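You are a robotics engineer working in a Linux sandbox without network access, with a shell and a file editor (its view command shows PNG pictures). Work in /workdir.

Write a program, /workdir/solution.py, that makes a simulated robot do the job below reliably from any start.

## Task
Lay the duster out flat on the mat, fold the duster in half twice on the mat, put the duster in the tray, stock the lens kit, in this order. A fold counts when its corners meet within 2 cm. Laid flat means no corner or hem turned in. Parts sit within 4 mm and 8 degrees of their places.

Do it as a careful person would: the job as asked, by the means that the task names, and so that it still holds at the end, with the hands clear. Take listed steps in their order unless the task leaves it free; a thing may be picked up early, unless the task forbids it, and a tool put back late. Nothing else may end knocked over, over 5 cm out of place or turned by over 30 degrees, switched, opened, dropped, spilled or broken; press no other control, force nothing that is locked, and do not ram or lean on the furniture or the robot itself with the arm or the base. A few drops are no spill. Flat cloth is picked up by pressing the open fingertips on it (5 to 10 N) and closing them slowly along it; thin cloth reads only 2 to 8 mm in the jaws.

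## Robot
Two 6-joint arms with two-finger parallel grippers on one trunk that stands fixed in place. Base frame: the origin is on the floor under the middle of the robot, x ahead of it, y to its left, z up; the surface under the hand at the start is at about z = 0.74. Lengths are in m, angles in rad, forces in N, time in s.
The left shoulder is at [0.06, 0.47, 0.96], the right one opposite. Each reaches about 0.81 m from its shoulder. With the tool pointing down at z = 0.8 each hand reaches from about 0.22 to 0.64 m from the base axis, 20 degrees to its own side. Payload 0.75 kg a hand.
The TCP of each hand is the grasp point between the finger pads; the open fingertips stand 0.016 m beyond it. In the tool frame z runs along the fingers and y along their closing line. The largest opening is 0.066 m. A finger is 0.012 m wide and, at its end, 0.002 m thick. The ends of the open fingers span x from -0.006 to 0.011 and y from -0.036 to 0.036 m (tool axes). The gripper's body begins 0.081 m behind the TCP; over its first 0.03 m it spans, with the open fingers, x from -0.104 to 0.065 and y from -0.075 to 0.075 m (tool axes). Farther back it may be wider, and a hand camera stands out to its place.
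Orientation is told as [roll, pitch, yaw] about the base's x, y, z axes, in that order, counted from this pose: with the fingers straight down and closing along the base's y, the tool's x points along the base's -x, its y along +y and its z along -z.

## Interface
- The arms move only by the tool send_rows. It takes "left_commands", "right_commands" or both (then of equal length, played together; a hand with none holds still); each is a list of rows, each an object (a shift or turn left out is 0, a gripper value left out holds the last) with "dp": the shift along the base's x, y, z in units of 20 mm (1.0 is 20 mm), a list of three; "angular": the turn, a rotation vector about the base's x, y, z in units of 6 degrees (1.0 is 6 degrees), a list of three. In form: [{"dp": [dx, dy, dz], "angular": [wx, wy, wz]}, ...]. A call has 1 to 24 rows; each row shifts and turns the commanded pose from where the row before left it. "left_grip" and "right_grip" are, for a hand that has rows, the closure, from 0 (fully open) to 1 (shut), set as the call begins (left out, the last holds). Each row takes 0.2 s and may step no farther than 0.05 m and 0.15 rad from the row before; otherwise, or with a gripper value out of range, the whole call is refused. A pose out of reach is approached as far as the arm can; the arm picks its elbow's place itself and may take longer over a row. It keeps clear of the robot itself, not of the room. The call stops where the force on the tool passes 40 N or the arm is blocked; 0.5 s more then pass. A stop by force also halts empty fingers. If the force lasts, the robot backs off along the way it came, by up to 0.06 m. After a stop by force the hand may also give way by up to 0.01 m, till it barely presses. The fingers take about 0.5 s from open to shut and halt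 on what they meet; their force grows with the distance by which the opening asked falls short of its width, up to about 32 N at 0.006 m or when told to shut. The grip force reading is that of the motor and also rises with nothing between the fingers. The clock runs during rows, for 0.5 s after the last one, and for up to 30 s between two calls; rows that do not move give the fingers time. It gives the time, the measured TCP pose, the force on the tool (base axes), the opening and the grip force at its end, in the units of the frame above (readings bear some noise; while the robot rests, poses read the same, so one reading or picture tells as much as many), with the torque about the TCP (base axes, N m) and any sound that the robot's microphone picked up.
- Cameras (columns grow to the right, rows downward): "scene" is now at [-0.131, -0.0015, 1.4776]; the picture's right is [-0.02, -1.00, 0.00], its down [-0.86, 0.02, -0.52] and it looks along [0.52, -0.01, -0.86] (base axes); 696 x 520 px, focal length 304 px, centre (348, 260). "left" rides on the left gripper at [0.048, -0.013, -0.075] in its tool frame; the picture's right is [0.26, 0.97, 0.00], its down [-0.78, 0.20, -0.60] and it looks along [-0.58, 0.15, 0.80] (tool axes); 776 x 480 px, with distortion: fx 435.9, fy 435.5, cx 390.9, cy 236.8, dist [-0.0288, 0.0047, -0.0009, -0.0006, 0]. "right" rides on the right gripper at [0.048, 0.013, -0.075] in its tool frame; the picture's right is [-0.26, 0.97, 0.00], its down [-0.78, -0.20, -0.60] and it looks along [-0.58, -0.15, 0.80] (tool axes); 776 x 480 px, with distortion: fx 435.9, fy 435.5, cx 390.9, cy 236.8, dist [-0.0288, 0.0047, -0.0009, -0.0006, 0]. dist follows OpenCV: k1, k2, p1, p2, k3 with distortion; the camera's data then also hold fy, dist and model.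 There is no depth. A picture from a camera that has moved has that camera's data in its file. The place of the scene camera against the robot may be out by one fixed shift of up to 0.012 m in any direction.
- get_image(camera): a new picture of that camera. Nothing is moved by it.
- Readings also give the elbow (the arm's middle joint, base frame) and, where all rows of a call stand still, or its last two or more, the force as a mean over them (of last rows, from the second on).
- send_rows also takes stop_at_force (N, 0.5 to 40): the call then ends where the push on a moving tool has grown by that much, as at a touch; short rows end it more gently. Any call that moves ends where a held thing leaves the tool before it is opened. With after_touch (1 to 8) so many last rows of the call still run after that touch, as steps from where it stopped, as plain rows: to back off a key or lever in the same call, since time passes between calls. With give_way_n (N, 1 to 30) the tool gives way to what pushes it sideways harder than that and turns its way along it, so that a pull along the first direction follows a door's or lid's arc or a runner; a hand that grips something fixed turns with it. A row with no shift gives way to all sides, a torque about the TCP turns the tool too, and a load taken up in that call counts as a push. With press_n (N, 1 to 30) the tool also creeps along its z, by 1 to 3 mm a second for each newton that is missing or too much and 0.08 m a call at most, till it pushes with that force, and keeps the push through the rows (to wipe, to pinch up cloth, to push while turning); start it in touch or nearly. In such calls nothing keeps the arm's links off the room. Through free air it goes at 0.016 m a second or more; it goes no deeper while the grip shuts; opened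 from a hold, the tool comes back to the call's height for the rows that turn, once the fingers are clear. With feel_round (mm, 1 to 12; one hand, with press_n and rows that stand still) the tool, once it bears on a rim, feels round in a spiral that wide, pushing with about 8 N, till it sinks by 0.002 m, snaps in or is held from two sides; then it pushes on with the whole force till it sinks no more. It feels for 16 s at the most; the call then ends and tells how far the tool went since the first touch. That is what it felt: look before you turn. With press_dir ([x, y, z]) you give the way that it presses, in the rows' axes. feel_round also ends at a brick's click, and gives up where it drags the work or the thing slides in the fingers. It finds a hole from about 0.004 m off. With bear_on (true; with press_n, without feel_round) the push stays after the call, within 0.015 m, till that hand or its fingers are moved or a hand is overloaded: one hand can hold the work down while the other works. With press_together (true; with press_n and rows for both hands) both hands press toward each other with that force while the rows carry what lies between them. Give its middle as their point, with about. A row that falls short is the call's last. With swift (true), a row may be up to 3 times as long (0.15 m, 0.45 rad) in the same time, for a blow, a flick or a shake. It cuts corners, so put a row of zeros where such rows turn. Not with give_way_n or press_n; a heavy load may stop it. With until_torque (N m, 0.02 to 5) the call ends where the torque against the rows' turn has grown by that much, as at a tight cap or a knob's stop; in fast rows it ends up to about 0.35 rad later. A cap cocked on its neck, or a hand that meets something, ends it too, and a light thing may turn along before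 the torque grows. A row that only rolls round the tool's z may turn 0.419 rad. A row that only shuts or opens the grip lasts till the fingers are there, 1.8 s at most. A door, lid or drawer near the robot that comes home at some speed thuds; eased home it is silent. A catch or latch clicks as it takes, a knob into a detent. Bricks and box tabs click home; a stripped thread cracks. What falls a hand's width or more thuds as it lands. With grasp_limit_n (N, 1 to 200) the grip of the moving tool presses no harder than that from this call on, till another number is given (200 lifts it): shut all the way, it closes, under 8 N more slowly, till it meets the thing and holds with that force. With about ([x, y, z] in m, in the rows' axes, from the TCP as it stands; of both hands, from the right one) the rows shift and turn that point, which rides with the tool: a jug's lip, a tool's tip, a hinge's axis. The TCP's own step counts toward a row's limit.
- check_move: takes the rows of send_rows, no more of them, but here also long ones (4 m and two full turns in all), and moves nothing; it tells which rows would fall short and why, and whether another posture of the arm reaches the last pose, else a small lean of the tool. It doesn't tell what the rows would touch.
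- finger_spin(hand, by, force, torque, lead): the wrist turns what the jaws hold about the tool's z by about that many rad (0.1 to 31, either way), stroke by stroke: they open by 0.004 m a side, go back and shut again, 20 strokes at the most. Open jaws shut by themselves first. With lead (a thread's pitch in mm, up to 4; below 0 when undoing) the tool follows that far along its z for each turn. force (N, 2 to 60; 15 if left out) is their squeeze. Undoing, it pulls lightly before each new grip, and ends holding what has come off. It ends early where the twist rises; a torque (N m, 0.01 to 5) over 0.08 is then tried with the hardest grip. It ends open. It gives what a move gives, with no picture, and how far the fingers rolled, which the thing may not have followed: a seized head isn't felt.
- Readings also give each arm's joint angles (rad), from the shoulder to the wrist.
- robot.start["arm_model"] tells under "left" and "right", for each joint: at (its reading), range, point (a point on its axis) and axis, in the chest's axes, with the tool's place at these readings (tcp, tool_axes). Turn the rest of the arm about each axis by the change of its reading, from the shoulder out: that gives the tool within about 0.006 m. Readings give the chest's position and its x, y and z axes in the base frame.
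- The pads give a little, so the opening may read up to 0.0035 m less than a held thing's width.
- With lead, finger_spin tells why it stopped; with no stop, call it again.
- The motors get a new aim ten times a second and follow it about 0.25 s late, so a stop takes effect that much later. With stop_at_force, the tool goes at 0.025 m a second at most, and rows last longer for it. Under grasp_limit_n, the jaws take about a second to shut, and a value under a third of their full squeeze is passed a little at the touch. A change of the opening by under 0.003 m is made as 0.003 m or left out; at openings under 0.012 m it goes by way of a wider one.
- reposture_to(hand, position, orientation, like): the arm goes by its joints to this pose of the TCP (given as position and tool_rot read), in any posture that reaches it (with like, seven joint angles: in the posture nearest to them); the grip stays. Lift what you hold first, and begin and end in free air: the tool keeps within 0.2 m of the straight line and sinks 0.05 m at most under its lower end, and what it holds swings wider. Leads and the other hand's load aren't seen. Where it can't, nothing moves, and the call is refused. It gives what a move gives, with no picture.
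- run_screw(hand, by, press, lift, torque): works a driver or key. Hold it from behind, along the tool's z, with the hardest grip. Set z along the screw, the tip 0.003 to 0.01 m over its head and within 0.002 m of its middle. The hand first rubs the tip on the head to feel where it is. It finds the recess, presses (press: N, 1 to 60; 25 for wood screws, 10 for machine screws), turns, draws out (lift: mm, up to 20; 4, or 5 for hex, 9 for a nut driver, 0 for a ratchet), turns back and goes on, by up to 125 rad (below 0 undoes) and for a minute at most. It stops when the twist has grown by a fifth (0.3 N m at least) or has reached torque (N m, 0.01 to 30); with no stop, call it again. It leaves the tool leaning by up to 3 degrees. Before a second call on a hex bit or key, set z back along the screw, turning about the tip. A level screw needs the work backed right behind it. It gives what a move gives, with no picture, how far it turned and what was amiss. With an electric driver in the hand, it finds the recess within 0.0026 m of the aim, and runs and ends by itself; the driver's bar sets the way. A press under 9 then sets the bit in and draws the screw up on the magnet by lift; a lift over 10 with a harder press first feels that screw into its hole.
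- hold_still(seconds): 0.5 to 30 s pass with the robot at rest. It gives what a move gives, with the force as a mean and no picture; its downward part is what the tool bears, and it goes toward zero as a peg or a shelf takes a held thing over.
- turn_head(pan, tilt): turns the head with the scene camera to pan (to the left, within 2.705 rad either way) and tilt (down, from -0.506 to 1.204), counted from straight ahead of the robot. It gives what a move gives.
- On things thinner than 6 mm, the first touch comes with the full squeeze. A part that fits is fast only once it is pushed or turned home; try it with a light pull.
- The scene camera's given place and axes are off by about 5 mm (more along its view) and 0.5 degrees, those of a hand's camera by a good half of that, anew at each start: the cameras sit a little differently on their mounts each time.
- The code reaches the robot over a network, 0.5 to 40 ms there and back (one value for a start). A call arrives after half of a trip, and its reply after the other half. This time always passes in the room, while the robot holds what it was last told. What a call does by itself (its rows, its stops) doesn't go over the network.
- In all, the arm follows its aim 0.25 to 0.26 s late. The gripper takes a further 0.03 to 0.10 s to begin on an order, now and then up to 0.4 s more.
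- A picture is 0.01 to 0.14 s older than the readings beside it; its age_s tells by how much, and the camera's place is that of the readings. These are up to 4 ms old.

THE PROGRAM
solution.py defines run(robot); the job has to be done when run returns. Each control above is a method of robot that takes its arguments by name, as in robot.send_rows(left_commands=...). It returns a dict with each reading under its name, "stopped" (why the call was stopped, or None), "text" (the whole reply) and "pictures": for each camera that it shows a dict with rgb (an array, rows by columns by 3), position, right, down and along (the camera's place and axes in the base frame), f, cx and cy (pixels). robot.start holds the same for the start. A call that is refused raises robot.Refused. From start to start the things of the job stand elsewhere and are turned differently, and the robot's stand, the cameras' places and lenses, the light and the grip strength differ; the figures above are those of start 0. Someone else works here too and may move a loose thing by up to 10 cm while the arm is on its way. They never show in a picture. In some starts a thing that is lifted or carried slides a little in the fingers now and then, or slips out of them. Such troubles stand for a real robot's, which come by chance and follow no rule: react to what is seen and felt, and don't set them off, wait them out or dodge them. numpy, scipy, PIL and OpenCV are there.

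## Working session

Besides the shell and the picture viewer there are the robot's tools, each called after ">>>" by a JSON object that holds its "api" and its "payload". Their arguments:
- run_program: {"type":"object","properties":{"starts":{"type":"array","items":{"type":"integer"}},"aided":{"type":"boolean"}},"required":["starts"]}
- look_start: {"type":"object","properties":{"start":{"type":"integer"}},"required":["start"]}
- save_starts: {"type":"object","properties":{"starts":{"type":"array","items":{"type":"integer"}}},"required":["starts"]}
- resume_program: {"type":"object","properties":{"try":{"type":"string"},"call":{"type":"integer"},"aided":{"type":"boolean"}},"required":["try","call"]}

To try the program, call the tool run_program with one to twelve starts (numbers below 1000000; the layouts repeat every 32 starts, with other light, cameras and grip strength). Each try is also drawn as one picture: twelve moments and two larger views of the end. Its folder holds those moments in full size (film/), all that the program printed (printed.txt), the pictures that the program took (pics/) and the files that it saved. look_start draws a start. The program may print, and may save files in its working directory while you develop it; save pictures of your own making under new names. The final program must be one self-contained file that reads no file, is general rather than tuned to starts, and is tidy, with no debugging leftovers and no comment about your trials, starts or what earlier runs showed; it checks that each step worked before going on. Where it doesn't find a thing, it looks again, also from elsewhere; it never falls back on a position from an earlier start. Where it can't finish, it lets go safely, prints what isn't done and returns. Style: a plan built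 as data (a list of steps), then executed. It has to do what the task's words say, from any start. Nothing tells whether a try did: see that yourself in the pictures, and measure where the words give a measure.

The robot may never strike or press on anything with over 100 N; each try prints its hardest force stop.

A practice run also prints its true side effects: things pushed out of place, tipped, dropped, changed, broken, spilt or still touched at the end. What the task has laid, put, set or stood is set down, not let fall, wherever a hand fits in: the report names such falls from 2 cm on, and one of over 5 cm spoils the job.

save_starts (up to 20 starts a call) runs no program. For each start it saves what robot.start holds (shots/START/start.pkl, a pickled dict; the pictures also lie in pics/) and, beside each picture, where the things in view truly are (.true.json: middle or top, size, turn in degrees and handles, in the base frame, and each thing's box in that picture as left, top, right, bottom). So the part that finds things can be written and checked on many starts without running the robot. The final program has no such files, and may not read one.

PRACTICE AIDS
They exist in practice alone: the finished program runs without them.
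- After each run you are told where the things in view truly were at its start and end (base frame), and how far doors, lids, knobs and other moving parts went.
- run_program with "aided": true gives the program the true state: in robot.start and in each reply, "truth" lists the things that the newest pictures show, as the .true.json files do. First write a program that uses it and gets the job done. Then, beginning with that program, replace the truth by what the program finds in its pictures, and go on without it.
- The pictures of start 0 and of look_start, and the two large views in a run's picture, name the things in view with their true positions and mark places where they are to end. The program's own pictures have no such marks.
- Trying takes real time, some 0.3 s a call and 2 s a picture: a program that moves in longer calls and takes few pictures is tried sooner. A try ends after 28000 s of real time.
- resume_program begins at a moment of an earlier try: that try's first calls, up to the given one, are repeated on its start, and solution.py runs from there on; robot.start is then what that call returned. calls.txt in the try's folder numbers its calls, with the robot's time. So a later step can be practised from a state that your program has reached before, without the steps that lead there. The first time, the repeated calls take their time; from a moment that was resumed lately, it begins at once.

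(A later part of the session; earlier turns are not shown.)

View /workdir/pics/a.png

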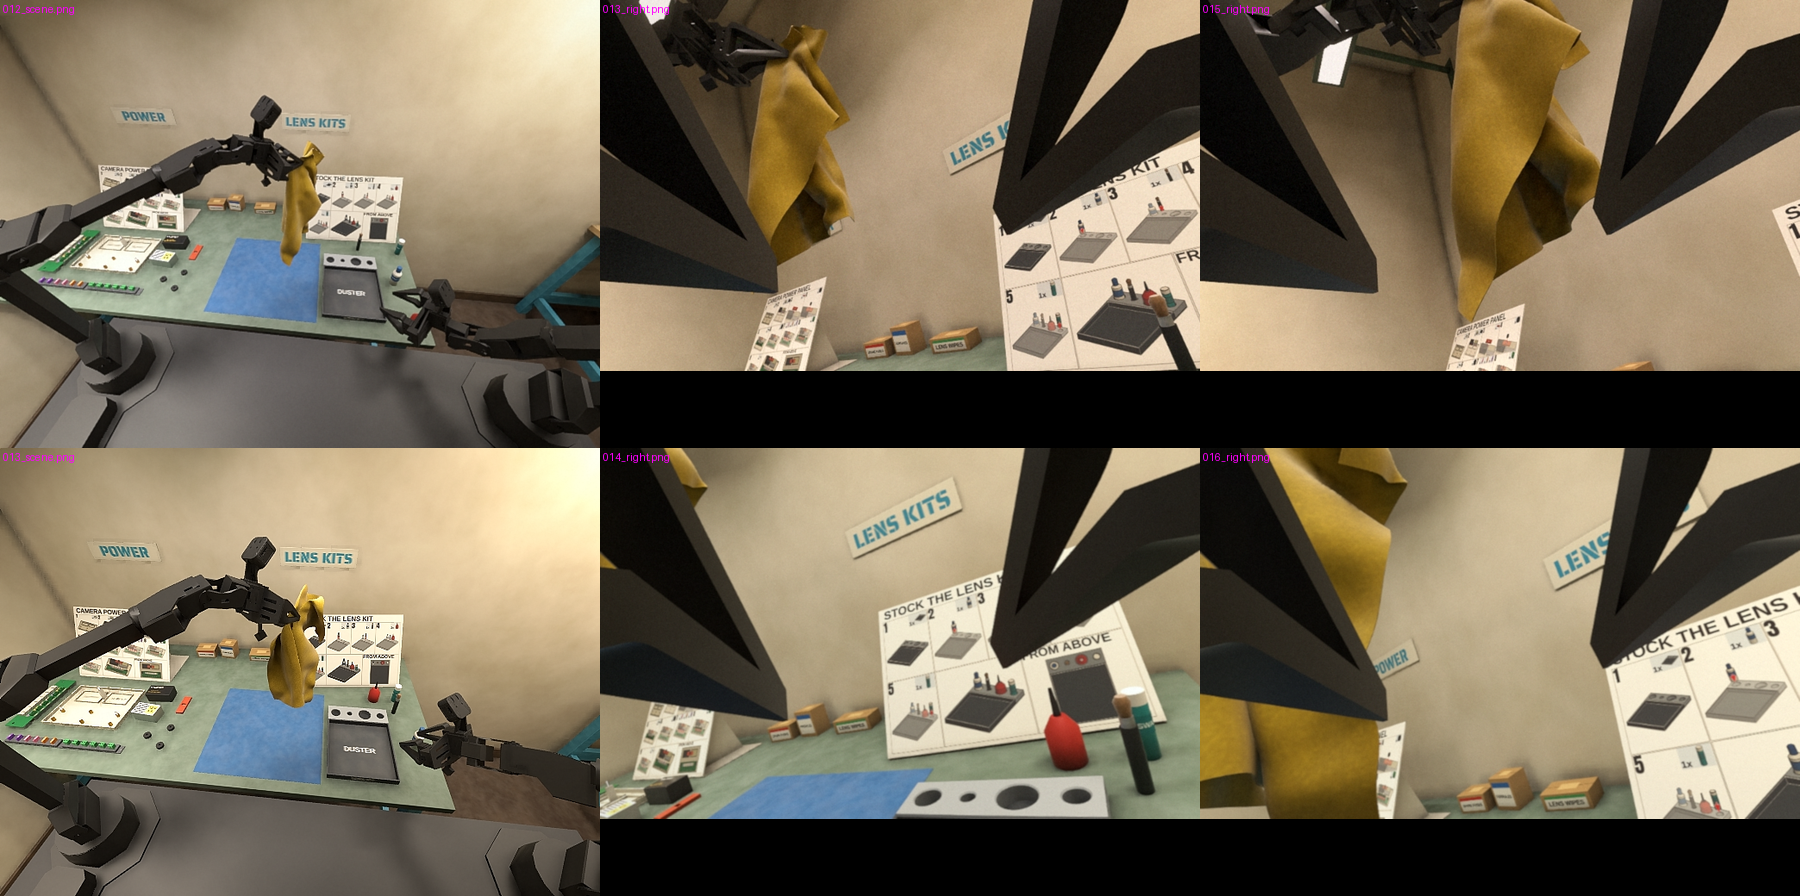

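```bash
cd /workdir && cat > dev/lib1.py <<'EOF'
import time, pickle, json
import numpy as np, cv2
from scipy.spatial.transform import Rotation as Rot
T0=time.time()
_log=open('log.txt','w')
def log(*a):
    print(*[np.round(x,3).tolist() if isinstance(x,np.ndarray) else (round(x,3) if isinstance(x,float) else x) for x in a],file=_log,flush=True)
R0=np.diag([-1.,1,-1])
SH={'left':np.array([0.06,0.47,0.96]),'right':np.array([0.06,-0.47,0.96])}
UP=np.array([0,0,1.])
def rpy2R(r): return Rot.from_euler('xyz',r).as_matrix()@R0
def azim(h,p):
    d=np.array(p[:2])-SH[h][:2]; return np.degrees(np.arctan2(d[1],d[0]))
def rot(h,p,tilt,spin):
    return Rot.from_euler('ZYZ',[azim(h,p),-tilt,spin],degrees=True).as_matrix()@R0
def joints(h,p,tilt):
    t=np.radians(tilt); r=np.linalg.norm(np.array(p[:2])-SH[h][:2])-0.2*np.sin(t); z=p[2]-0.96+0.2*np.cos(t)
    d=np.hypot(r,z); a,b=0.3059,0.3
    if d>a+b or d<0.05: return None
    e=np.pi-np.arccos((a*a+b*b-d*d)/(2*a*b)); s=np.arctan2(r,z)-np.arccos((a*a+d*d-b*b)/(2*a*d))
    q2=s-0.1974; q4=e+0.1974
    return np.array([q2,q4,np.pi-t-q2-q4])
def reachable(h,p,tilt):
    q=joints(h,p,tilt)
    return q is not None and q[0]<1.17 and 0.45<q[1]<2.7 and -1.7<q[2]<2.1
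def least_tilt(h,p,lo=0):
    for t in range(lo,91,2):
        if reachable(h,p,t): return t
class Bot:
    def __init__(s,robot):
        s.r=robot; s.last=robot.start; s.cp={}; s.cR={}; s.ts={}
        for h in SH: s.sync(h)
    def sync(s,h):
        s.cp[h]=s.p(h); s.cR[h]=s.R(h); s.ts[h]=s.angles(h,s.cp[h],s.cR[h])
    def angles(s,h,p,R):
        M=Rot.from_euler('z',-azim(h,p),degrees=True).as_matrix()@R@R0
        t=np.degrees(np.arctan2(-M[0,2],M[2,2])); M=Rot.from_euler('y',t,degrees=True).as_matrix()@M
        return np.array([t,np.degrees(np.arctan2(M[1,0],M[0,0]))])
    def p(s,h): return np.array(s.last[h+'_position'])
    def R(s,h): return rpy2R(s.last[h+'_tool_rot'])
    def show(s,tag,hs):
        L=s.last
        for h in hs:
            log(tag,h,'t',L['time'],'p',L[h+'_position'],'err',np.round((s.p(h)-s.cp[h])*1000),'rerr',np.round(np.degrees(Rot.from_matrix(s.R(h)@s.cR[h].T).as_rotvec()),1),'F',L[h+'_contact_force'],'w',L[h+'_width'],L[h+'_grip_force'],'q5',L[h+'_joint angles'][4])
        x=[(k,v) for k,v in L.items() if ('short' in k or k=='stopped') and v]
        if x: log('    ',str(x)[:300])
    def move(s,step=0.04,rstep=0.14,grip={},hold=0,**kw):
        """each hand: a waypoint (p,tilt,spin) or a list of them"""
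        T={h:kw.pop(h) for h in list(kw) if h in SH}
        T={h:(v if isinstance(v,list) else [v]) for h,v in T.items()}
        rows={h:[] for h in T}
        for k in range(max(len(v) for v in T.values())):
            seg={}; N=1
            for h,v in T.items():
                a=np.r_[s.cp[h],s.ts[h]]; w=v[k] if k<len(v) else None
                b=a.copy()
                if w is not None:
                    if w[0] is not None: b[:3]=w[0]
                    for i in (1,2):
                        if len(w)>i and w[i] is not None: b[2+i]=w[i]
                    if not reachable(h,b[:3],b[3]): log('UNREACHABLE',h,b,joints(h,b[:3],b[3]))
                Ra=rot(h,a[:3],*a[3:]); off=Rot.from_matrix(s.cR[h]@Ra.T).as_rotvec()
                def f(u,a=a,b=b,h=h,off=off):
                    c=a+(b-a)*u; return c[:3],Rot.from_rotvec(off*(1-u)).as_matrix()@rot(h,c[:3],*c[3:])
                seg[h]=(f,b)
                Rs=[f(u)[1] for u in np.linspace(0,1,9)]
                ang=8*max(Rot.from_matrix(y@x.T).magnitude() for x,y in zip(Rs,Rs[1:]))
                N=max(N,int(np.ceil(np.linalg.norm(b[:3]-a[:3])/step-1e-6)),int(np.ceil(ang/rstep)))
            for h,(f,b) in seg.items():
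                for i in range(1,N+1):
                    p,R=f(i/N)
                    rows[h].append({'dp':list((p-s.cp[h])/0.02),'angular':list(np.degrees(Rot.from_matrix(R@s.cR[h].T).as_rotvec())/6)})
                    s.cp[h],s.cR[h]=p,R
                s.ts[h]=b[3:]
        for h in T: rows[h]+=[{'dp':[0,0,0]}]*hold
        n=len(rows[h])
        for i in range(0,n,24):
            a={h+'_commands':rows[h][i:i+24] for h in T}
            a.update({h+'_grip':g for h,g in grip.items()})
            s.last=s.r.send_rows(**a,**kw)
            bad=s.last['stopped'] or any('short' in k for k in s.last)
            if bad: break
        s.show('move',T)
        if bad:
            if not s.last['stopped']: log(s.last['text'])
            for h in T: s.sync(h)
        return s.last
    def pic(s,cam,tag=''):
        o=s.r.get_image(camera=cam); s.truth(o,cam+tag)
        return o
    def truth(s,o=None,tag=''):
        o=o or s.last
        for t in o.get('truth',[]):
            if t['name']=='duster':
                log('   duster',tag,t['own_corners'],t['lies_open'],t['top_z'],'rt',round(time.time()-T0)); return t
def pinch(b,h,g,spin=0,open_=0.3,tilt=None,z=0.76):
    g=np.array([g[0],g[1],z]); t=least_tilt(h,g) if tilt is None else tilt
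    b.move(**{h:[(g+[0,0,0.07],t,spin),(g+[0,0,0.01],)]},grip={h:open_})
    b.move(**{h:(g+[0,0,-0.03],)},step=0.005,stop_at_force=5)
    b.move(**{h:None},hold=3,press_n=6,grip={h:1.0})
EOF
cat > /tmp/t.py <<'EOF'
import os; os.chdir('/tmp')
exec(open('/workdir/dev/lib1.py').read())
for i in range(4):
    s=pickle.load(open(f'/workdir/shots/{i}/start.pkl','rb'))
    class R: start=s
    b=Bot(R)
    for h in SH: print(np.round(joints(h,b.cp[h],b.ts[h][0]),3), s[h+'_joint angles'],b.ts[h].round(1))
for z in (0.755,0.78,0.85,0.95,1.05,1.15,1.2,1.25,1.3):
    out=[]
    for t in (0,15,30,45,60,75,90):
        rs=[r for r in np.arange(0.1,0.85,0.005) if reachable('left',[0.06+r,0.47,z],t)]
        out.append(f'{t}:{rs[0]:.2f}-{rs[-1]:.3f}' if rs else f'{t}:-')
    print(z,*out)
EOF
python3 /tmp/t.py
```

```text
[0.482 0.89  1.791] [1.082, 0.483, 0.0, 0.888, 0.0, 1.791, 1.079] [-1.2 61.9]
[0.135 1.546 1.48 ] [0.407, 0.138, 0.0, 1.543, 0.002, 1.48, 0.403] [ -1.1 -23.3]
[0.482 1.012 1.671] [0.944, 0.483, 0.0, 1.011, 0.002, 1.67, 0.941] [-1.3 53.9]
[0.164 1.447 1.551] [0.489, 0.166, 0.0, 1.445, 0.0, 1.552, 0.485] [ -1.2 -27.8]
[0.526 0.911 1.727] [0.951, 0.529, 0.0, 0.909, 0.0, 1.728, 0.948] [-1.3 54.3]
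[0.081 1.541 1.539] [0.426, 0.082, 0.0, 1.539, 0.002, 1.539, 0.422] [ -1.2 -24.3]
[0.53  0.88  1.755] [1.093, 0.532, 0.0, 0.876, 0.002, 1.756, 1.087] [-1.3 62.4]
[0.112 1.458 1.593] [0.187, 0.113, 0.0, 1.457, 0.002, 1.593, 0.183] [ -1.2 -10.6]
0.755 0:0.20-0.590 15:0.25-0.640 30:0.29-0.680 45:0.33-0.710 60:0.34-0.720 75:0.36-0.700 90:0.46-0.635
0.78 0:0.19-0.595 15:0.25-0.645 30:0.30-0.690 45:0.33-0.720 60:0.35-0.735 75:0.35-0.720 90:0.45-0.675
0.85 0:0.17-0.590 15:0.23-0.645 30:0.28-0.695 45:0.33-0.735 60:0.37-0.760 75:0.38-0.765 90:0.41-0.745
0.95 0:0.10-0.570 15:0.11-0.620 30:0.20-0.675 45:0.28-0.725 60:0.35-0.765 75:0.38-0.790 90:0.40-0.790
1.05 0:0.10-0.525 15:0.10-0.580 30:0.10-0.640 45:0.10-0.695 60:0.10-0.740 75:0.33-0.775 90:0.37-0.790
1.15 0:0.10-0.450 15:0.10-0.510 30:0.10-0.575 45:0.10-0.640 60:0.10-0.695 75:0.10-0.740 90:0.10-0.770
1.2 0:0.16-0.360 15:0.10-0.465 30:0.10-0.535 45:0.10-0.605 60:0.10-0.665 75:0.10-0.715 90:0.10-0.750
1.25 0:- 15:0.12-0.405 30:0.10-0.480 45:0.10-0.555 60:0.10-0.630 75:0.10-0.685 90:0.10-0.725
1.3 0:- 15:- 30:0.10-0.410 45:0.10-0.500 60:0.10-0.580 75:0.10-0.645 90:0.10-0.695
```

```bash
cd /workdir && cat > dev/e3.py <<'EOF'
def run(robot):
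    b=Bot(robot)
    d=b.truth(); c=np.array(d['own_corners'][2]); m=np.array(d['centre'])
    u=(m-c)[:2]; u/=np.linalg.norm(u)
    g=np.r_[c[:2]+0.04*u,0.76]
    robot.turn_head(pan=0.0,tilt=0.75)
    b.move(left=(g+[0,0,0.1],least_tilt('left',g),0),right=([0.28,-0.12,0.98],60,0),grip={'left':0.0})
    pinch(b,'left',g,0,0.0)
    b.move(left=[(g+[0,0,0.2],),([0.36,0.10,1.27],45,0)],hold=3)
    o=b.pic('scene'); b.pic('right')
    C=np.array(b.truth(o)['own_corners']); k=np.argmin(C[:,2]); c=C[k]+[0,0,0.015]
    z=rot('right',c,75,0)[:,2]
    b.move(right=(c-0.08*z,75,0)); o=b.pic('right')
    C=np.array(b.truth(o)['own_corners']); c=C[k]+[0,0,0.018]+b.cp['right']-b.p('right')
    b.move(right=(c+0.003*z,),step=0.02); b.pic('right')
    b.move(right=None,grip={'right':1}); b.pic('right')
    b.move(right=([0.33,-0.08,1.12],45,0),left=([0.33,0.12,1.1],45))
    b.move(left=([0.25,0.22,1.05],40,0),right=([0.32,-0.06,1.24],30,0),grip={'left':0})
    b.move(left=([0.24,0.14,0.97],50,0))
    for sp in (0,60,120,-60):
        b.move(right=(None,30,sp),hold=3)
        b.pic('scene'); b.pic('left')
EOF
cat dev/lib1.py dev/e3.py > solution.py
```

```text
(no output)
```

>>> {"api": "run_program", "payload": {"starts": [1,2,4,10,14,17], "aided": true}}

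```text
start 1: the program ran to its end; ended at 34 s after 30 calls; force stops 2, the hardest at 44 N; side effects: none; picture: runs/007_start1/film.png
truly, at the start (base frame, m): duster middle [0.448, 0.166, 0.763], its own corners [[0.369, 0.222, 0.741], [0.459, 0.182, 0.742], [0.532, 0.06, 0.741], [0.54, 0.192, 0.742]], 20% lying open; mat top [0.463, 0.189, 0.741], turned -90.0 degrees; tray top [0.403, -0.136, 0.744], turned -90.0 degrees; lens spray bottle middle [0.439, -0.324, 0.788], turned 95.0 degrees; lens brush middle [0.584, -0.278, 0.79], turned -62.0 degrees; air blower middle [0.647, -0.208, 0.79], turned 89.0 degrees; swab tube middle [0.651, -0.292, 0.78], turned 47.0 degrees; tray middle [0.435, -0.136, 0.752], turned -90.0 degrees
truly, at the end (base frame, m): duster middle [0.408, 0.159, 0.761], its own corners [[0.372, 0.206, 0.741], [0.461, 0.152, 0.741], [0.51, 0.113, 0.741], [0.475, 0.21, 0.747]], 17% lying open; tray top [0.403, -0.136, 0.744], turned -90.0 degrees; lens spray bottle middle [0.439, -0.324, 0.788], turned 95.0 degrees; lens brush middle [0.584, -0.278, 0.79], turned -62.0 degrees; air blower middle [0.647, -0.208, 0.79], turned 89.0 degrees; swab tube middle [0.651, -0.292, 0.78], turned 47.0 degrees; tray middle [0.435, -0.136, 0.752], turned -90.0 degrees

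start 2: the program ran to its end; ended at 36 s after 30 calls; force stops 1, the hardest at 40 N; side effects: lens cloth is still touched; picture: runs/007_start2/film.png
truly, at the start (base frame, m): duster middle [0.551, 0.108, 0.761], its own corners [[0.515, 0.182, 0.741], [0.577, 0.123, 0.75], [0.607, -0.019, 0.741], [0.642, 0.106, 0.741]], 22% lying open; mat top [0.513, 0.089, 0.741], turned -90.0 degrees; tray top [0.453, -0.236, 0.744], turned -90.0 degrees; lens spray bottle middle [0.444, -0.391, 0.788], turned 132.0 degrees; lens brush middle [0.662, -0.441, 0.79], turned -110.0 degrees; air blower middle [0.713, -0.398, 0.79], turned -99.0 degrees; swab tube middle [0.37, -0.423, 0.78], turned 1.0 degrees; tray middle [0.485, -0.236, 0.752], turned -90.0 degrees
truly, at the end (base frame, m): duster middle [0.342, -0.046, 1.123], its own corners [[0.326, -0.003, 1.185], [0.292, -0.086, 1.135], [0.35, -0.045, 0.979], [0.344, -0.017, 0.971]], 9% lying open; mat top [0.513, 0.089, 0.741], turned -90.0 degrees; tray top [0.453, -0.236, 0.744], turned -90.0 degrees; lens spray bottle middle [0.444, -0.391, 0.788], turned 132.0 degrees; lens brush middle [0.662, -0.441, 0.79], turned -110.0 degrees; air blower middle [0.713, -0.398, 0.79], turned -99.0 degrees; swab tube middle [0.37, -0.423, 0.78], turned 1.0 degrees; thumb nut middle [0.398, 0.434, 0.747], turned -90.0 degrees

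start 4: the program ran to its end; ended at 40 s after 30 calls; force stops 0; side effects: lens cloth is still touched; picture: runs/007_start4/film.png
truly, at the start (base frame, m): duster middle [0.477, 0.146, 0.76], its own corners [[0.47, 0.228, 0.741], [0.515, 0.163, 0.741], [0.456, 0.003, 0.743], [0.536, 0.152, 0.742]], 21% lying open; mat top [0.463, 0.189, 0.741], turned -90.0 degrees; tray top [0.403, -0.136, 0.744], turned -90.0 degrees; lens spray bottle middle [0.651, -0.227, 0.788], turned -163.0 degrees; lens brush middle [0.651, -0.314, 0.79], turned -60.0 degrees; air blower middle [0.402, -0.309, 0.79], turned -78.0 degrees; swab tube middle [0.541, -0.339, 0.78], turned -107.0 degrees; tray middle [0.435, -0.136, 0.752], turned -90.0 degrees
truly, at the end (base frame, m): duster middle [0.364, -0.001, 0.884], its own corners [[0.341, -0.006, 0.836], [0.37, 0.029, 0.829], [0.33, -0.032, 0.764], [0.346, -0.02, 0.828]], 11% lying open; mat top [0.463, 0.189, 0.741], turned -90.0 degrees; tray top [0.403, -0.136, 0.744], turned -90.0 degrees; lens spray bottle middle [0.651, -0.227, 0.788], turned -163.0 degrees; lens brush middle [0.651, -0.314, 0.79], turned -60.0 degrees; air blower middle [0.402, -0.309, 0.79], turned -78.0 degrees; swab tube middle [0.541, -0.339, 0.78], turned -107.0 degrees; tray middle [0.435, -0.136, 0.752], turned -90.0 degrees; leaflet middle [0.802, -0.095, 0.873], turned -95.0 degrees

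start 10: the program ran to its end; ended at 30 s after 30 calls; force stops 0; side effects: lens cloth is still touched; picture: runs/007_start10/film.png
truly, at the start (base frame, m): duster middle [0.43, 0.172, 0.76], its own corners [[0.398, 0.24, 0.741], [0.451, 0.183, 0.741], [0.498, 0.054, 0.741], [0.386, 0.134, 0.763]], 18% lying open; mat top [0.463, 0.189, 0.741], turned -90.0 degrees; tray top [0.403, -0.136, 0.744], turned -90.0 degrees; lens spray bottle middle [0.467, -0.305, 0.788], turned -75.0 degrees; lens brush middle [0.634, -0.18, 0.79], turned -51.0 degrees; air blower middle [0.297, -0.337, 0.79], turned -83.0 degrees; swab tube middle [0.631, -0.354, 0.78], turned 99.0 degrees; tray middle [0.435, -0.136, 0.752], turned -90.0 degrees
truly, at the end (base frame, m): duster middle [0.326, -0.088, 0.872], its own corners [[0.311, -0.1, 1.094], [0.271, -0.114, 0.798], [0.297, 0.054, 0.744], [0.327, -0.173, 0.81]], 14% lying open; lens spray bottle middle [0.467, -0.305, 0.788], turned -75.0 degrees; lens brush middle [0.634, -0.18, 0.79], turned -51.0 degrees; air blower middle [0.297, -0.337, 0.79], turned -83.0 degrees; swab tube middle [0.631, -0.354, 0.78], turned 99.0 degrees; tray middle [0.435, -0.136, 0.752], turned -90.0 degrees

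start 14: the program ran to its end; ended at 34 s after 30 calls; force stops 2, the hardest at 43 N; side effects: lens cloth is still touched; picture: runs/007_start14/film.png
truly, at the start (base frame, m): duster middle [0.509, 0.165, 0.761], its own corners [[0.508, 0.244, 0.741], [0.549, 0.175, 0.741], [0.508, 0.023, 0.741], [0.456, 0.162, 0.742]], 20% lying open; mat top [0.463, 0.189, 0.741], turned -90.0 degrees; tray top [0.403, -0.136, 0.744], turned -90.0 degrees; lens spray bottle middle [0.441, -0.347, 0.788], turned 104.0 degrees; lens brush middle [0.614, -0.277, 0.79], turned -124.0 degrees; air blower middle [0.531, -0.345, 0.79], turned -158.0 degrees; swab tube middle [0.404, -0.297, 0.78], turned -96.0 degrees; tray middle [0.435, -0.136, 0.752], turned -90.0 degrees
truly, at the end (base frame, m): duster middle [0.404, 0.029, 0.868], its own corners [[0.38, 0.049, 0.833], [0.399, 0.071, 0.833], [0.357, 0.01, 0.763], [0.434, 0.067, 0.764]], 11% lying open; mat top [0.463, 0.189, 0.741], turned -90.0 degrees; tray top [0.403, -0.136, 0.744], turned -90.0 degrees; lens spray bottle middle [0.441, -0.347, 0.788], turned 104.0 degrees; lens brush middle [0.614, -0.277, 0.79], turned -124.0 degrees; air blower middle [0.531, -0.345, 0.79], turned -158.0 degrees; swab tube middle [0.404, -0.297, 0.78], turned -96.0 degrees; tray middle [0.435, -0.136, 0.752], turned -90.0 degrees; leaflet middle [0.77, -0.078, 0.873], turned -97.0 degrees

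start 17: the program ran to its end; ended at 29 s after 30 calls; force stops 1, the hardest at 41 N; side effects: lens cloth is still touched; picture: runs/007_start17/film.png
truly, at the start (base frame, m): duster middle [0.429, 0.106, 0.763], its own corners [[0.381, 0.177, 0.741], [0.452, 0.125, 0.743], [0.518, 0.008, 0.741], [0.396, 0.082, 0.794]], 17% lying open; tray top [0.403, -0.236, 0.744], turned -90.0 degrees; lens spray bottle middle [0.599, -0.444, 0.788], turned -29.0 degrees; lens brush middle [0.63, -0.372, 0.79], turned -103.0 degrees; air blower middle [0.359, -0.412, 0.79], turned -36.0 degrees; swab tube middle [0.623, -0.248, 0.78], turned -29.0 degrees
truly, at the end (base frame, m): duster middle [0.457, 0.072, 0.761], its own corners [[0.474, 0.226, 0.756], [0.454, 0.121, 0.741], [0.537, -0.002, 0.741], [0.367, 0.037, 0.761]], 21% lying open; mat top [0.463, 0.089, 0.741], turned -90.0 degrees; tray top [0.403, -0.236, 0.744], turned -90.0 degrees; lens spray bottle middle [0.599, -0.444, 0.788], turned -29.0 degrees; lens brush middle [0.63, -0.372, 0.79], turned -103.0 degrees; air blower middle [0.359, -0.412, 0.79], turned -36.0 degrees; swab tube middle [0.623, -0.248, 0.78], turned -29.0 degrees; tray middle [0.435, -0.236, 0.752], turned -90.0 degrees; leaflet middle [0.777, -0.229, 0.873], turned -96.0 degrees; thumb nut middle [0.423, 0.434, 0.747], turned -90.0 degrees; thumb nut middle [0.348, 0.434, 0.747], turned -90.0 degrees
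```

```bash
cd /workdir; cat runs/007_start1/log.txt | cut -c1-200; for d in runs/007*; do echo $d; grep -c UNREACH $d/log.txt;  grep -c short $d/log.txt; tail -1 $d/log.txt; done; ls runs/007_start1/pics/*.png | xargs -n1 basename | tr '\n' ' '
```

```text
   duster  [[0.369, 0.222, 0.741], [0.459, 0.182, 0.742], [0.532, 0.06, 0.741], [0.54, 0.192, 0.742]] 0.2 0.802 rt 0
move left t 4.2 p [0.502, 0.0927, 0.8615] err [-5.0, 1.0, 2.0] rerr [-0.2, 1.4, -0.1] F [-6.0, 4.7, -0.6] w 0.066 0.1 q5 0.019
move right t 4.2 p [0.2815, -0.1219, 0.9852] err [1.0, -2.0, 5.0] rerr [0.5, 0.1, -0.0] F [0.4, -0.3, 0.8] w 0.066 0.1 q5 -0.096
move left t 5.3 p [0.5038, 0.0911, 0.775] err [-3.0, -0.0, 5.0] rerr [-0.8, 0.7, 0.0] F [0.6, -0.5, 0.9] w 0.066 0.1 q5 0.019
UNREACHABLE left [0.507, 0.091, 0.73, 0.0, 0.0] [1.175, 0.702, 1.265]
move left t 6.8 p [0.5041, 0.0916, 0.7598] err [-3.0, 0.0, 30.0] rerr [-0.9, 0.6, -0.1] F [0.5, -0.8, 3.6] w 0.066 0.1 q5 0.017
     [('stopped', "stopped in row 5 (left hand): the force on the tool changed by as much as was asked; the commanded pose now lies on the row's line, as far along as the tool got")]
move left t 8.2 p [0.5105, 0.094, 0.7638] err [6.0, 2.0, 4.0] rerr [-0.5, -0.8, 0.3] F [3.3, -0.2, 7.0] w 0.005 21.5 q5 -0.003
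UNREACHABLE left [0.507, 0.091, 0.96, 0.115, 0.039] None
move left t 9.8 p [0.5084, 0.0941, 0.9098] err [148.0, -6.0, -360.0] rerr [32.5, 31.8, 10.2] F [-1.7, 1.6, 1.0] w 0.003 15.7 q5 0.0
   duster scene [[0.367, 0.21, 0.741], [0.459, 0.18, 0.741], [0.536, 0.079, 0.851], [0.523, 0.148, 0.838]] 0.14 0.923 rt 24
   duster right [[0.367, 0.209, 0.741], [0.459, 0.18, 0.741], [0.536, 0.079, 0.851], [0.523, 0.147, 0.839]] 0.14 0.923 rt 26
   duster  [[0.367, 0.21, 0.741], [0.459, 0.18, 0.741], [0.536, 0.079, 0.851], [0.523, 0.148, 0.838]] 0.14 0.923 rt 26
move right t 12.1 p [0.3397, 0.1316, 0.7817] err [4.0, -8.0, 5.0] rerr [0.3, 0.2, -0.4] F [-3.9, -8.5, 8.3] w 0.066 0.0 q5 -0.016
   duster right [[0.376, 0.203, 0.741], [0.459, 0.18, 0.741], [0.538, 0.077, 0.857], [0.525, 0.145, 0.843]] 0.13 0.927 rt 37
   duster  [[0.376, 0.203, 0.741], [0.459, 0.18, 0.741], [0.538, 0.077, 0.857], [0.525, 0.145, 0.843]] 0.13 0.927 rt 37
UNREACHABLE right [0.373, 0.214, 0.753, 75.0, 0.0] [1.352, 0.788, -0.307]
move right t 13.4 p [0.3592, 0.1726, 0.7843] err [-13.0, -41.0, 31.0] rerr [2.0, -0.3, -0.2] F [3.5, 5.5, 1.0] w 0.066 0.1 q5 -0.017
     [('stopped', 'stopped in row 5 (right hand): the force on the tool passed its limit at 40 N (the readings are from after the stop); the commanded pose is now the measured one')]
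   duster right [[0.376, 0.203, 0.741], [0.459, 0.18, 0.741], [0.538, 0.076, 0.857], [0.525, 0.144, 0.844]] 0.13 0.928 rt 44
move right t 14.7 p [0.359, 0.1719, 0.7848] err [-0.0, -1.0, 1.0] rerr [0.3, -0.1, 0.2] F [1.9, 4.3, 0.3] w 0.0 25.6 q5 -0.012
   duster right [[0.376, 0.203, 0.741], [0.459, 0.18, 0.741], [0.537, 0.077, 0.852], [0.524, 0.145, 0.839]] 0.13 0.924 rt 50
move right t 17.4 p [0.3319, -0.0731, 1.1189] err [2.0, 7.0, -1.0] rerr [-0.3, 0.3, 0.3] F [0.3, 0.4, -0.6] w 0.0 25.8 q5 0.003
move left t 17.4 p [0.4858, 0.1115, 0.7619] err [156.0, -8.0, -338.0] rerr [30.8, 29.1, 10.8] F [2.2, -1.4, 8.8] w 0.003 15.6 q5 0.0
move left t 19.0 p [0.4385, 0.1526, 0.761] err [188.0, -67.0, -289.0] rerr [25.8, 20.2, 7.7] F [-2.7, 1.9, 1.3] w 0.066 0.0 q5 -0.026
move right t 19.0 p [0.3272, -0.0538, 1.2268] err [7.0, 6.0, -13.0] rerr [2.1, -1.2, -0.2] F [0.0, 2.2, 0.8] w 0.0 26.2 q5 0.005
     [('stopped', 'stopped in row 4 (left hand): the force on the tool passed its limit at 44 N (the readings are from after the stop); the commanded pose is now the measured one')]
move left t 21.1 p [0.2492, 0.135, 0.9679] err [9.0, -5.0, -2.0] rerr [0.2, 0.3, 0.7] F [1.3, -2.7, 0.7] w 0.065 0.0 q5 0.051
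move right t 22.4 p [0.3255, -0.0611, 1.2289] err [-2.0, -7.0, 2.0] rerr [0.7, -0.5, -0.1] F [-1.3, -3.8, -2.9] w 0.0 26.2 q5 0.002
   duster scene [[0.372, 0.206, 0.741], [0.461, 0.152, 0.741], [0.51, 0.113, 0.741], [0.475, 0.21, 0.747]] 0.17 0.803 rt 86
   duster left [[0.372, 0.206, 0.741], [0.461, 0.152, 0.741], [0.51, 0.113, 0.741], [0.475, 0.21, 0.747]] 0.17 0.803 rt 87
move right t 25.2 p [0.3255, -0.0605, 1.2296] err [-2.0, -7.0, 3.0] rerr [0.8, 1.5, 0.6] F [-2.5, -2.9, -4.0] w 0.0 26.1 q5 0.042
   duster scene [[0.372, 0.206, 0.741], [0.461, 0.152, 0.741], [0.51, 0.113, 0.741], [0.475, 0.21, 0.747]] 0.17 0.803 rt 89
   duster left [[0.372, 0.206, 0.741], [0.461, 0.152, 0.741], [0.51, 0.113, 0.741], [0.475, 0.21, 0.747]] 0.17 0.803 rt 90
move right t 27.9 p [0.3262, -0.0616, 1.2301] err [-1.0, -8.0, 3.0] rerr [-0.9, 3.1, 0.8] F [-3.3, -3.4, -3.2] w 0.0 26.3 q5 0.052
   duster scene [[0.372, 0.206, 0.741], [0.461, 0.152, 0.741], [0.51, 0.113, 0.741], [0.475, 0.21, 0.747]] 0.17 0.803 rt 93
   duster left [[0.372, 0.206, 0.741], [0.461, 0.152, 0.741], [0.51, 0.113, 0.741], [0.475, 0.21, 0.747]] 0.17 0.803 rt 94
move right t 34.2 p [0.3295, -0.0636, 1.2293] err [2.0, -10.0, 3.0] rerr [-1.4, -1.4, -1.1] F [-2.1, -3.3, -3.7] w 0.0 25.7 q5 -0.037
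   duster scene [[0.372, 0.206, 0.741], [0.461, 0.152, 0.741], [0.51, 0.113, 0.741], [0.475, 0.21, 0.747]] 0.17 0.803 rt 98
   duster left [[0.372, 0.206, 0.741], [0.461, 0.152, 0.741], [0.51, 0.113, 0.741], [0.475, 0.21, 0.747]] 0.17 0.803 rt 99
runs/007_start1
3
0
   duster left [[0.372, 0.206, 0.741], [0.461, 0.152, 0.741], [0.51, 0.113, 0.741], [0.475, 0.21, 0.747]] 0.17 0.803 rt 99
runs/007_start10
1
0
   duster left [[0.311, -0.1, 1.094], [0.271, -0.114, 0.798], [0.297, 0.054, 0.744], [0.327, -0.173, 0.81]] 0.14 1.1 rt 85
runs/007_start14
4
0
   duster left [[0.38, 0.049, 0.833], [0.399, 0.071, 0.833], [0.357, 0.01, 0.763], [0.434, 0.067, 0.764]] 0.11 0.944 rt 121
runs/007_start17
3
0
   duster left [[0.474, 0.226, 0.756], [0.454, 0.121, 0.741], [0.537, -0.002, 0.741], [0.367, 0.037, 0.761]] 0.21 0.794 rt 98
runs/007_start2
3
0
   duster left [[0.326, -0.003, 1.185], [0.292, -0.086, 1.135], [0.35, -0.045, 0.979], [0.344, -0.017, 0.971]] 0.09 1.255 rt 133
runs/007_start4
4
0
   duster left [[0.341, -0.006, 0.836], [0.37, 0.029, 0.829], [0.33, -0.032, 0.764], [0.346, -0.02, 0.828]] 0.11 0.954 rt 116
000_left.png 000_right.png 000_scene.png 008_scene.png 009_right.png 011_right.png 013_right.png 015_right.png 022_scene.png 023_left.png 025_scene.png 026_left.png 028_scene.png 029_left.png 033_scene.png 034_left.png 
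```

```bash
cd /workdir && python3 - <<'EOF'
s=open('dev/lib1.py').read()
s=s.replace("""                    if not reachable(h,b[:3],b[3]): log('UNREACHABLE',h,b,joints(h,b[:3],b[3]))
""","""                    b[3]=fit_tilt(h,b[:3],b[3])
""")
s=s.replace("""class Bot:""","""def fit_tilt(h,p,t):
    for d in range(0,90):
        for u in (t+d,t-d):
            if -20<=u<=100 and reachable(h,p,u): return u
    raise RuntimeError(f'unreachable {h} {p}')
class Bot:""")
s=s.replace("""c=a+(b-a)*u; return""","""c=a+(b-a)*u
                    if 0<u<1: c[3]=fit_tilt(h,c[:3],c[3])
                    return""")
s=s.replace("""            bad=s.last['stopped'] or any('short' in k for k in s.last)
""","""            bad=s.last['stopped'] or 'short' in s.last['text']
""")
s=s.replace("""            if not s.last['stopped']: log(s.last['text'])
            for h in T: s.sync(h)
""","""            if not s.last['stopped']: log(s.last['text']); raise RuntimeError('short')
            for h in T: s.sync(h)
        elif max(np.linalg.norm(s.p(h)-s.cp[h]) for h in T)>0.04: log(s.last['text']); raise RuntimeError('lost')
""")
s=s.replace("t=least_tilt(h,g) if","t=least_tilt(h,g-[0,0,0.03]) if")
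s=s.replace("""    b.move(**{h:None},hold=3,press_n=6,grip={h:1.0})""","""    b.move(**{h:None},hold=3,press_n=6,grip={h:1.0}); b.sync(h)""")
open('dev/lib1.py','w').write(s)
EOF
cat dev/lib1.py dev/e3.py > solution.py
```

```text
(no output)
```

>>> {"api": "run_program", "payload": {"starts": [1,4,14,17], "aided": true}}

```text
start 1: the program crashed; ended at 28 s after 24 calls; force stops 0; side effects: lens cloth is still touched; picture: runs/008_start1/film.png
truly, at the start (base frame, m): duster middle [0.448, 0.166, 0.763], its own corners [[0.369, 0.222, 0.741], [0.459, 0.182, 0.742], [0.532, 0.06, 0.741], [0.54, 0.192, 0.742]], 20% lying open; mat top [0.463, 0.189, 0.741], turned -90.0 degrees; tray top [0.403, -0.136, 0.744], turned -90.0 degrees; lens spray bottle middle [0.439, -0.324, 0.788], turned 95.0 degrees; lens brush middle [0.584, -0.278, 0.79], turned -62.0 degrees; air blower middle [0.647, -0.208, 0.79], turned 89.0 degrees; swab tube middle [0.651, -0.292, 0.78], turned 47.0 degrees; tray middle [0.435, -0.136, 0.752], turned -90.0 degrees
truly, at the end (base frame, m): duster middle [0.305, -0.065, 1.079], its own corners [[0.348, -0.054, 1.036], [0.333, -0.047, 1.22], [0.287, -0.061, 0.968], [0.335, -0.059, 0.885]], 13% lying open; mat top [0.463, 0.189, 0.741], turned -90.0 degrees; tray top [0.403, -0.136, 0.744], turned -90.0 degrees; lens spray bottle middle [0.439, -0.324, 0.788], turned 95.0 degrees; lens brush middle [0.584, -0.278, 0.79], turned -62.0 degrees; air blower middle [0.647, -0.208, 0.79], turned 89.0 degrees; swab tube middle [0.651, -0.292, 0.78], turned 47.0 degrees; tray middle [0.435, -0.136, 0.752], turned -90.0 degrees
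Traceback (most recent call last):
  File "solution.py", line 129, in run
    b.move(right=(None,30,sp),hold=3)
    ~~~~~~^^^^^^^^^^^^^^^^^^^^^^^^^^^
  File "solution.py", line 92, in move
    if not s.last['stopped']: log(s.last['text']); raise RuntimeError('short')
                                                   ^^^^^^^^^^^^^^^^^^^^^^^^^^^
RuntimeError: short

start 4: the program crashed; ended at 5 s after 2 calls; force stops 0; side effects: none; picture: runs/008_start4/film.png
truly, at the start (base frame, m): duster middle [0.477, 0.146, 0.76], its own corners [[0.47, 0.228, 0.741], [0.515, 0.163, 0.741], [0.456, 0.003, 0.743], [0.536, 0.152, 0.742]], 21% lying open; mat top [0.463, 0.189, 0.741], turned -90.0 degrees; tray top [0.403, -0.136, 0.744], turned -90.0 degrees; lens spray bottle middle [0.651, -0.227, 0.788], turned -163.0 degrees; lens brush middle [0.651, -0.314, 0.79], turned -60.0 degrees; air blower middle [0.402, -0.309, 0.79], turned -78.0 degrees; swab tube middle [0.541, -0.339, 0.78], turned -107.0 degrees; tray middle [0.435, -0.136, 0.752], turned -90.0 degrees
truly, at the end (base frame, m): duster middle [0.477, 0.146, 0.76], its own corners [[0.47, 0.228, 0.741], [0.515, 0.163, 0.741], [0.456, 0.003, 0.743], [0.536, 0.152, 0.742]], 21% lying open; mat top [0.463, 0.189, 0.741], turned -90.0 degrees; tray top [0.403, -0.136, 0.744], turned -90.0 degrees; lens spray bottle middle [0.651, -0.227, 0.788], turned -163.0 degrees; lens brush middle [0.651, -0.314, 0.79], turned -60.0 degrees; air blower middle [0.402, -0.309, 0.79], turned -78.0 degrees; tray middle [0.435, -0.136, 0.752], turned -90.0 degrees; leaflet middle [0.802, -0.095, 0.873], turned -95.0 degrees
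Traceback (most recent call last):
  File "solution.py", line 115, in run
    b.move(left=(g+[0,0,0.1],least_tilt('left',g),0),right=([0.28,-0.12,0.98],60,0),grip={'left':0.0})
    ~~~~~~^^^^^^^^^^^^^^^^^^^^^^^^^^^^^^^^^^^^^^^^^^^^^^^^^^^^^^^^^^^^^^^^^^^^^^^^^^^^^^^^^^^^^^^^^^^^
  File "solution.py", line 92, in move
    if not s.last['stopped']: log(s.last['text']); raise RuntimeError('short')
                                                   ^^^^^^^^^^^^^^^^^^^^^^^^^^^
RuntimeError: short

start 14: the program crashed; ended at 5 s after 2 calls; force stops 0; side effects: none; picture: runs/008_start14/film.png
truly, at the start (base frame, m): duster middle [0.509, 0.165, 0.761], its own corners [[0.508, 0.244, 0.741], [0.549, 0.175, 0.741], [0.508, 0.023, 0.741], [0.456, 0.162, 0.742]], 20% lying open; mat top [0.463, 0.189, 0.741], turned -90.0 degrees; tray top [0.403, -0.136, 0.744], turned -90.0 degrees; lens spray bottle middle [0.441, -0.347, 0.788], turned 104.0 degrees; lens brush middle [0.614, -0.277, 0.79], turned -124.0 degrees; air blower middle [0.531, -0.345, 0.79], turned -158.0 degrees; swab tube middle [0.404, -0.297, 0.78], turned -96.0 degrees; tray middle [0.435, -0.136, 0.752], turned -90.0 degrees
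truly, at the end (base frame, m): duster middle [0.509, 0.165, 0.761], its own corners [[0.508, 0.244, 0.741], [0.549, 0.175, 0.741], [0.508, 0.023, 0.741], [0.456, 0.162, 0.742]], 20% lying open; mat top [0.463, 0.189, 0.741], turned -90.0 degrees; tray top [0.403, -0.136, 0.744], turned -90.0 degrees; lens brush middle [0.614, -0.277, 0.79], turned -124.0 degrees; air blower middle [0.531, -0.345, 0.79], turned -158.0 degrees; swab tube middle [0.404, -0.297, 0.78], turned -96.0 degrees; tray middle [0.435, -0.136, 0.752], turned -90.0 degrees; leaflet middle [0.77, -0.078, 0.873], turned -97.0 degrees
Traceback (most recent call last):
  File "solution.py", line 115, in run
    b.move(left=(g+[0,0,0.1],least_tilt('left',g),0),right=([0.28,-0.12,0.98],60,0),grip={'left':0.0})
    ~~~~~~^^^^^^^^^^^^^^^^^^^^^^^^^^^^^^^^^^^^^^^^^^^^^^^^^^^^^^^^^^^^^^^^^^^^^^^^^^^^^^^^^^^^^^^^^^^^
  File "solution.py", line 92, in move
    if not s.last['stopped']: log(s.last['text']); raise RuntimeError('short')
                                                   ^^^^^^^^^^^^^^^^^^^^^^^^^^^
RuntimeError: short

start 17: the program crashed; ended at 6 s after 2 calls; force stops 0; side effects: none; picture: runs/008_start17/film.png
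truly, at the start (base frame, m): duster middle [0.429, 0.106, 0.763], its own corners [[0.381, 0.177, 0.741], [0.452, 0.125, 0.743], [0.518, 0.008, 0.741], [0.396, 0.082, 0.794]], 17% lying open; tray top [0.403, -0.236, 0.744], turned -90.0 degrees; lens spray bottle middle [0.599, -0.444, 0.788], turned -29.0 degrees; lens brush middle [0.63, -0.372, 0.79], turned -103.0 degrees; air blower middle [0.359, -0.412, 0.79], turned -36.0 degrees; swab tube middle [0.623, -0.248, 0.78], turned -29.0 degrees
truly, at the end (base frame, m): duster middle [0.429, 0.106, 0.763], its own corners [[0.381, 0.177, 0.741], [0.452, 0.125, 0.743], [0.518, 0.008, 0.741], [0.396, 0.082, 0.794]], 17% lying open; tray top [0.403, -0.236, 0.744], turned -90.0 degrees; lens spray bottle middle [0.599, -0.444, 0.788], turned -29.0 degrees; lens brush middle [0.63, -0.372, 0.79], turned -103.0 degrees; air blower middle [0.359, -0.412, 0.79], turned -36.0 degrees; swab tube middle [0.623, -0.248, 0.78], turned -29.0 degrees; tray middle [0.435, -0.236, 0.752], turned -90.0 degrees; leaflet middle [0.777, -0.229, 0.873], turned -96.0 degrees; thumb nut middle [0.423, 0.434, 0.747], turned -90.0 degrees; clamp bar middle [0.538, 0.439, 0.744], turned 0.0 degrees; thumb nut middle [0.348, 0.434, 0.747], turned -90.0 degrees
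Traceback (most recent call last):
  File "solution.py", line 115, in run
    b.move(left=(g+[0,0,0.1],least_tilt('left',g),0),right=([0.28,-0.12,0.98],60,0),grip={'left':0.0})
    ~~~~~~^^^^^^^^^^^^^^^^^^^^^^^^^^^^^^^^^^^^^^^^^^^^^^^^^^^^^^^^^^^^^^^^^^^^^^^^^^^^^^^^^^^^^^^^^^^^
  File "solution.py", line 92, in move
    if not s.last['stopped']: log(s.last['text']); raise RuntimeError('short')
                                                   ^^^^^^^^^^^^^^^^^^^^^^^^^^^
RuntimeError: short
```

```bash
cd /workdir; cat runs/008_start1/log.txt | cut -c1-200; for d in runs/008*; do echo $d;  tail -1 $d/log.txt; done; ls runs/008_start1/pics/*.png | xargs -n1 basename | tr '\n' ' '
```

```text
   duster  [[0.369, 0.222, 0.741], [0.459, 0.182, 0.742], [0.532, 0.06, 0.741], [0.54, 0.192, 0.742]] 0.2 0.802 rt 0
move left t 4.2 p [0.5022, 0.0926, 0.8607] err [-5.0, 1.0, 1.0] rerr [-0.2, 1.4, 0.0] F [-5.9, 4.6, -0.7] w 0.066 0.1 q5 0.019
move right t 4.2 p [0.2811, -0.1217, 0.9858] err [1.0, -2.0, 6.0] rerr [0.5, 0.3, -0.1] F [0.2, -0.1, 0.8] w 0.066 0.1 q5 -0.098
move left t 5.3 p [0.5037, 0.0913, 0.7755] err [-3.0, -0.0, 5.0] rerr [-0.8, 0.7, 0.1] F [0.6, -0.5, 0.9] w 0.066 0.1 q5 0.021
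move left t 6.9 p [0.5042, 0.0916, 0.7598] err [-3.0, 0.0, 30.0] rerr [-0.9, 0.5, 0.0] F [1.0, -1.9, 2.9] w 0.066 0.1 q5 0.017
     [('stopped', "stopped in row 5 (left hand): the force on the tool changed by as much as was asked; the commanded pose now lies on the row's line, as far along as the tool got")]
move left t 8.2 p [0.5087, 0.0953, 0.7613] err [5.0, 4.0, 1.0] rerr [-0.2, -0.1, 0.3] F [-3.3, 4.7, 3.7] w 0.003 32.5 q5 0.002
move left t 12.1 p [0.3656, 0.0894, 1.26] err [6.0, -11.0, -10.0] rerr [1.0, 0.5, -0.0] F [0.1, 1.1, -3.0] w 0.003 33.4 q5 -0.009
   duster scene [[0.35, 0.163, 1.006], [0.373, 0.116, 1.004], [0.395, 0.041, 1.26], [0.419, 0.12, 1.21]] 0.08 1.282 rt 27
   duster right [[0.35, 0.163, 1.006], [0.373, 0.116, 1.004], [0.395, 0.041, 1.26], [0.419, 0.12, 1.21]] 0.08 1.282 rt 28
   duster  [[0.35, 0.163, 1.006], [0.373, 0.116, 1.004], [0.395, 0.041, 1.26], [0.419, 0.12, 1.21]] 0.08 1.282 rt 28
move right t 13.6 p [0.339, 0.0425, 1.0394] err [2.0, -5.0, -0.0] rerr [-0.2, 0.5, -0.1] F [-1.9, -2.0, -0.2] w 0.066 0.0 q5 -0.049
   duster right [[0.345, 0.165, 1.007], [0.369, 0.12, 1.005], [0.395, 0.041, 1.261], [0.419, 0.12, 1.21]] 0.09 1.282 rt 32
   duster  [[0.345, 0.165, 1.007], [0.369, 0.12, 1.005], [0.395, 0.041, 1.261], [0.419, 0.12, 1.21]] 0.09 1.282 rt 32
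move right t 15.2 p [0.3723, 0.1241, 1.0207] err [4.0, -4.0, -2.0] rerr [0.2, 0.4, -0.3] F [-0.5, -3.5, 0.6] w 0.066 0.1 q5 -0.049
   duster right [[0.362, 0.198, 1.017], [0.385, 0.146, 1.01], [0.395, 0.041, 1.261], [0.419, 0.122, 1.213]] 0.1 1.283 rt 37
move right t 16.5 p [0.3725, 0.125, 1.0205] err [5.0, -3.0, -2.0] rerr [-0.0, 0.4, -0.3] F [-1.3, -2.8, 0.2] w 0.002 32.8 q5 -0.047
   duster right [[0.351, 0.185, 1.013], [0.383, 0.142, 1.009], [0.395, 0.041, 1.262], [0.419, 0.121, 1.213]] 0.08 1.284 rt 42
move right t 18.9 p [0.3299, -0.0747, 1.1124] err [-0.0, 5.0, -8.0] rerr [-0.6, 0.7, 0.8] F [0.2, 1.8, -2.2] w 0.002 33.1 q5 0.016
move left t 18.9 p [0.3321, 0.1114, 1.0997] err [2.0, -9.0, -0.0] rerr [0.1, 0.4, 0.2] F [2.2, -3.4, 1.5] w 0.003 33.0 q5 -0.01
move left t 20.4 p [0.2505, 0.2128, 1.0555] err [1.0, -7.0, 6.0] rerr [-0.6, -0.3, -0.3] F [1.7, -1.6, -0.6] w 0.066 0.1 q5 -0.01
move right t 20.4 p [0.3265, -0.0581, 1.2449] err [7.0, 2.0, 5.0] rerr [0.4, 0.2, -0.3] F [-1.6, -2.6, -2.8] w 0.002 33.1 q5 0.009
move left t 21.5 p [0.2409, 0.1346, 0.9761] err [1.0, -5.0, 6.0] rerr [-0.6, -0.6, 0.1] F [0.0, -0.6, 1.3] w 0.066 0.0 q5 -0.122
move right t 22.8 p [0.3262, -0.0583, 1.2453] err [6.0, 2.0, 5.0] rerr [0.2, 0.2, -0.3] F [-0.5, -3.4, -2.4] w 0.002 33.4 q5 0.009
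   duster scene [[0.363, -0.046, 1.052], [0.33, -0.054, 1.223], [0.307, -0.032, 0.999], [0.332, -0.076, 0.911]] 0.13 1.281 rt 61
   duster left [[0.363, -0.046, 1.052], [0.33, -0.054, 1.223], [0.307, -0.032, 0.999], [0.333, -0.075, 0.91]] 0.13 1.281 rt 62
move right t 25.6 p [0.3236, -0.0543, 1.2424] err [4.0, 6.0, 2.0] rerr [0.0, 1.8, 0.4] F [-0.1, 1.0, -0.1] w 0.002 33.3 q5 0.033
   duster scene [[0.35, -0.042, 1.044], [0.332, -0.049, 1.222], [0.289, -0.043, 0.981], [0.329, -0.065, 0.895]] 0.13 1.273 rt 68
   duster left [[0.35, -0.042, 1.044], [0.332, -0.049, 1.222], [0.289, -0.043, 0.981], [0.329, -0.065, 0.895]] 0.13 1.273 rt 69
move right t 27.5 p [0.3229, -0.055, 1.2392] err [3.0, 5.0, -1.0] rerr [1.7, 7.1, -9.4] F [1.1, 0.8, 0.5] w 0.002 33.5 q5 0.033
time: 27.5
left_position: [0.2391, 0.134, 0.974]
left_tool_rot: [-0.003, -0.883, -1.072]
left_contact_force: [-1.5, 0.0, 0.8]
left_wrist_torque: [-0.03, -0.02, -0.04]
left_width: 0.066
left_grip_force: 0.0
left_joint angles: [1.086, -0.278, 0.0, 2.426, -0.072, 0.11, 0.08]
left_elbow: [0.048, 0.4921, 1.265]
right_position: [0.3229, -0.055, 1.2392]
right_tool_rot: [-0.47, 0.126, 2.875]
right_contact_force: [1.1, 0.8, 0.5]
right_wrist_torque: [-0.03, 0.05, -0.02]
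right_width: 0.0015
right_grip_force: 33.5
right_joint angles: [0.993, 0.485, 0.0, 0.272, 0.033, 1.901, -1.894]
right_elbow: [0.165, -0.3092, 1.1979]
right hand out of reach, approached as far as the arm can: row 7 (row 7: the arm is stretched; short by 0.002 m and 0.07 rad)
right joints allow a turn about the tool's z of: [4.887, -1.047]
chest position: [0.0001, -0.0003, 0.96]
chest axes: [[1.0, 0.0, 0.0], [0.0, 1.0, 0.0], [0.0, 0.0, 1.0]]
head pan, tilt: [0.0, 0.749]
runs/008_start1
head pan, tilt: [0.0, 0.749]
runs/008_start14
head pan, tilt: [0.0, 0.75]
runs/008_start17
head pan, tilt: [0.0, 0.749]
runs/008_start4
head pan, tilt: [-0.002, 0.749]
000_left.png 000_right.png 000_scene.png 009_scene.png 010_right.png 012_right.png 014_right.png 016_right.png 022_scene.png 023_left.png 025_scene.png 026_left.png 
```

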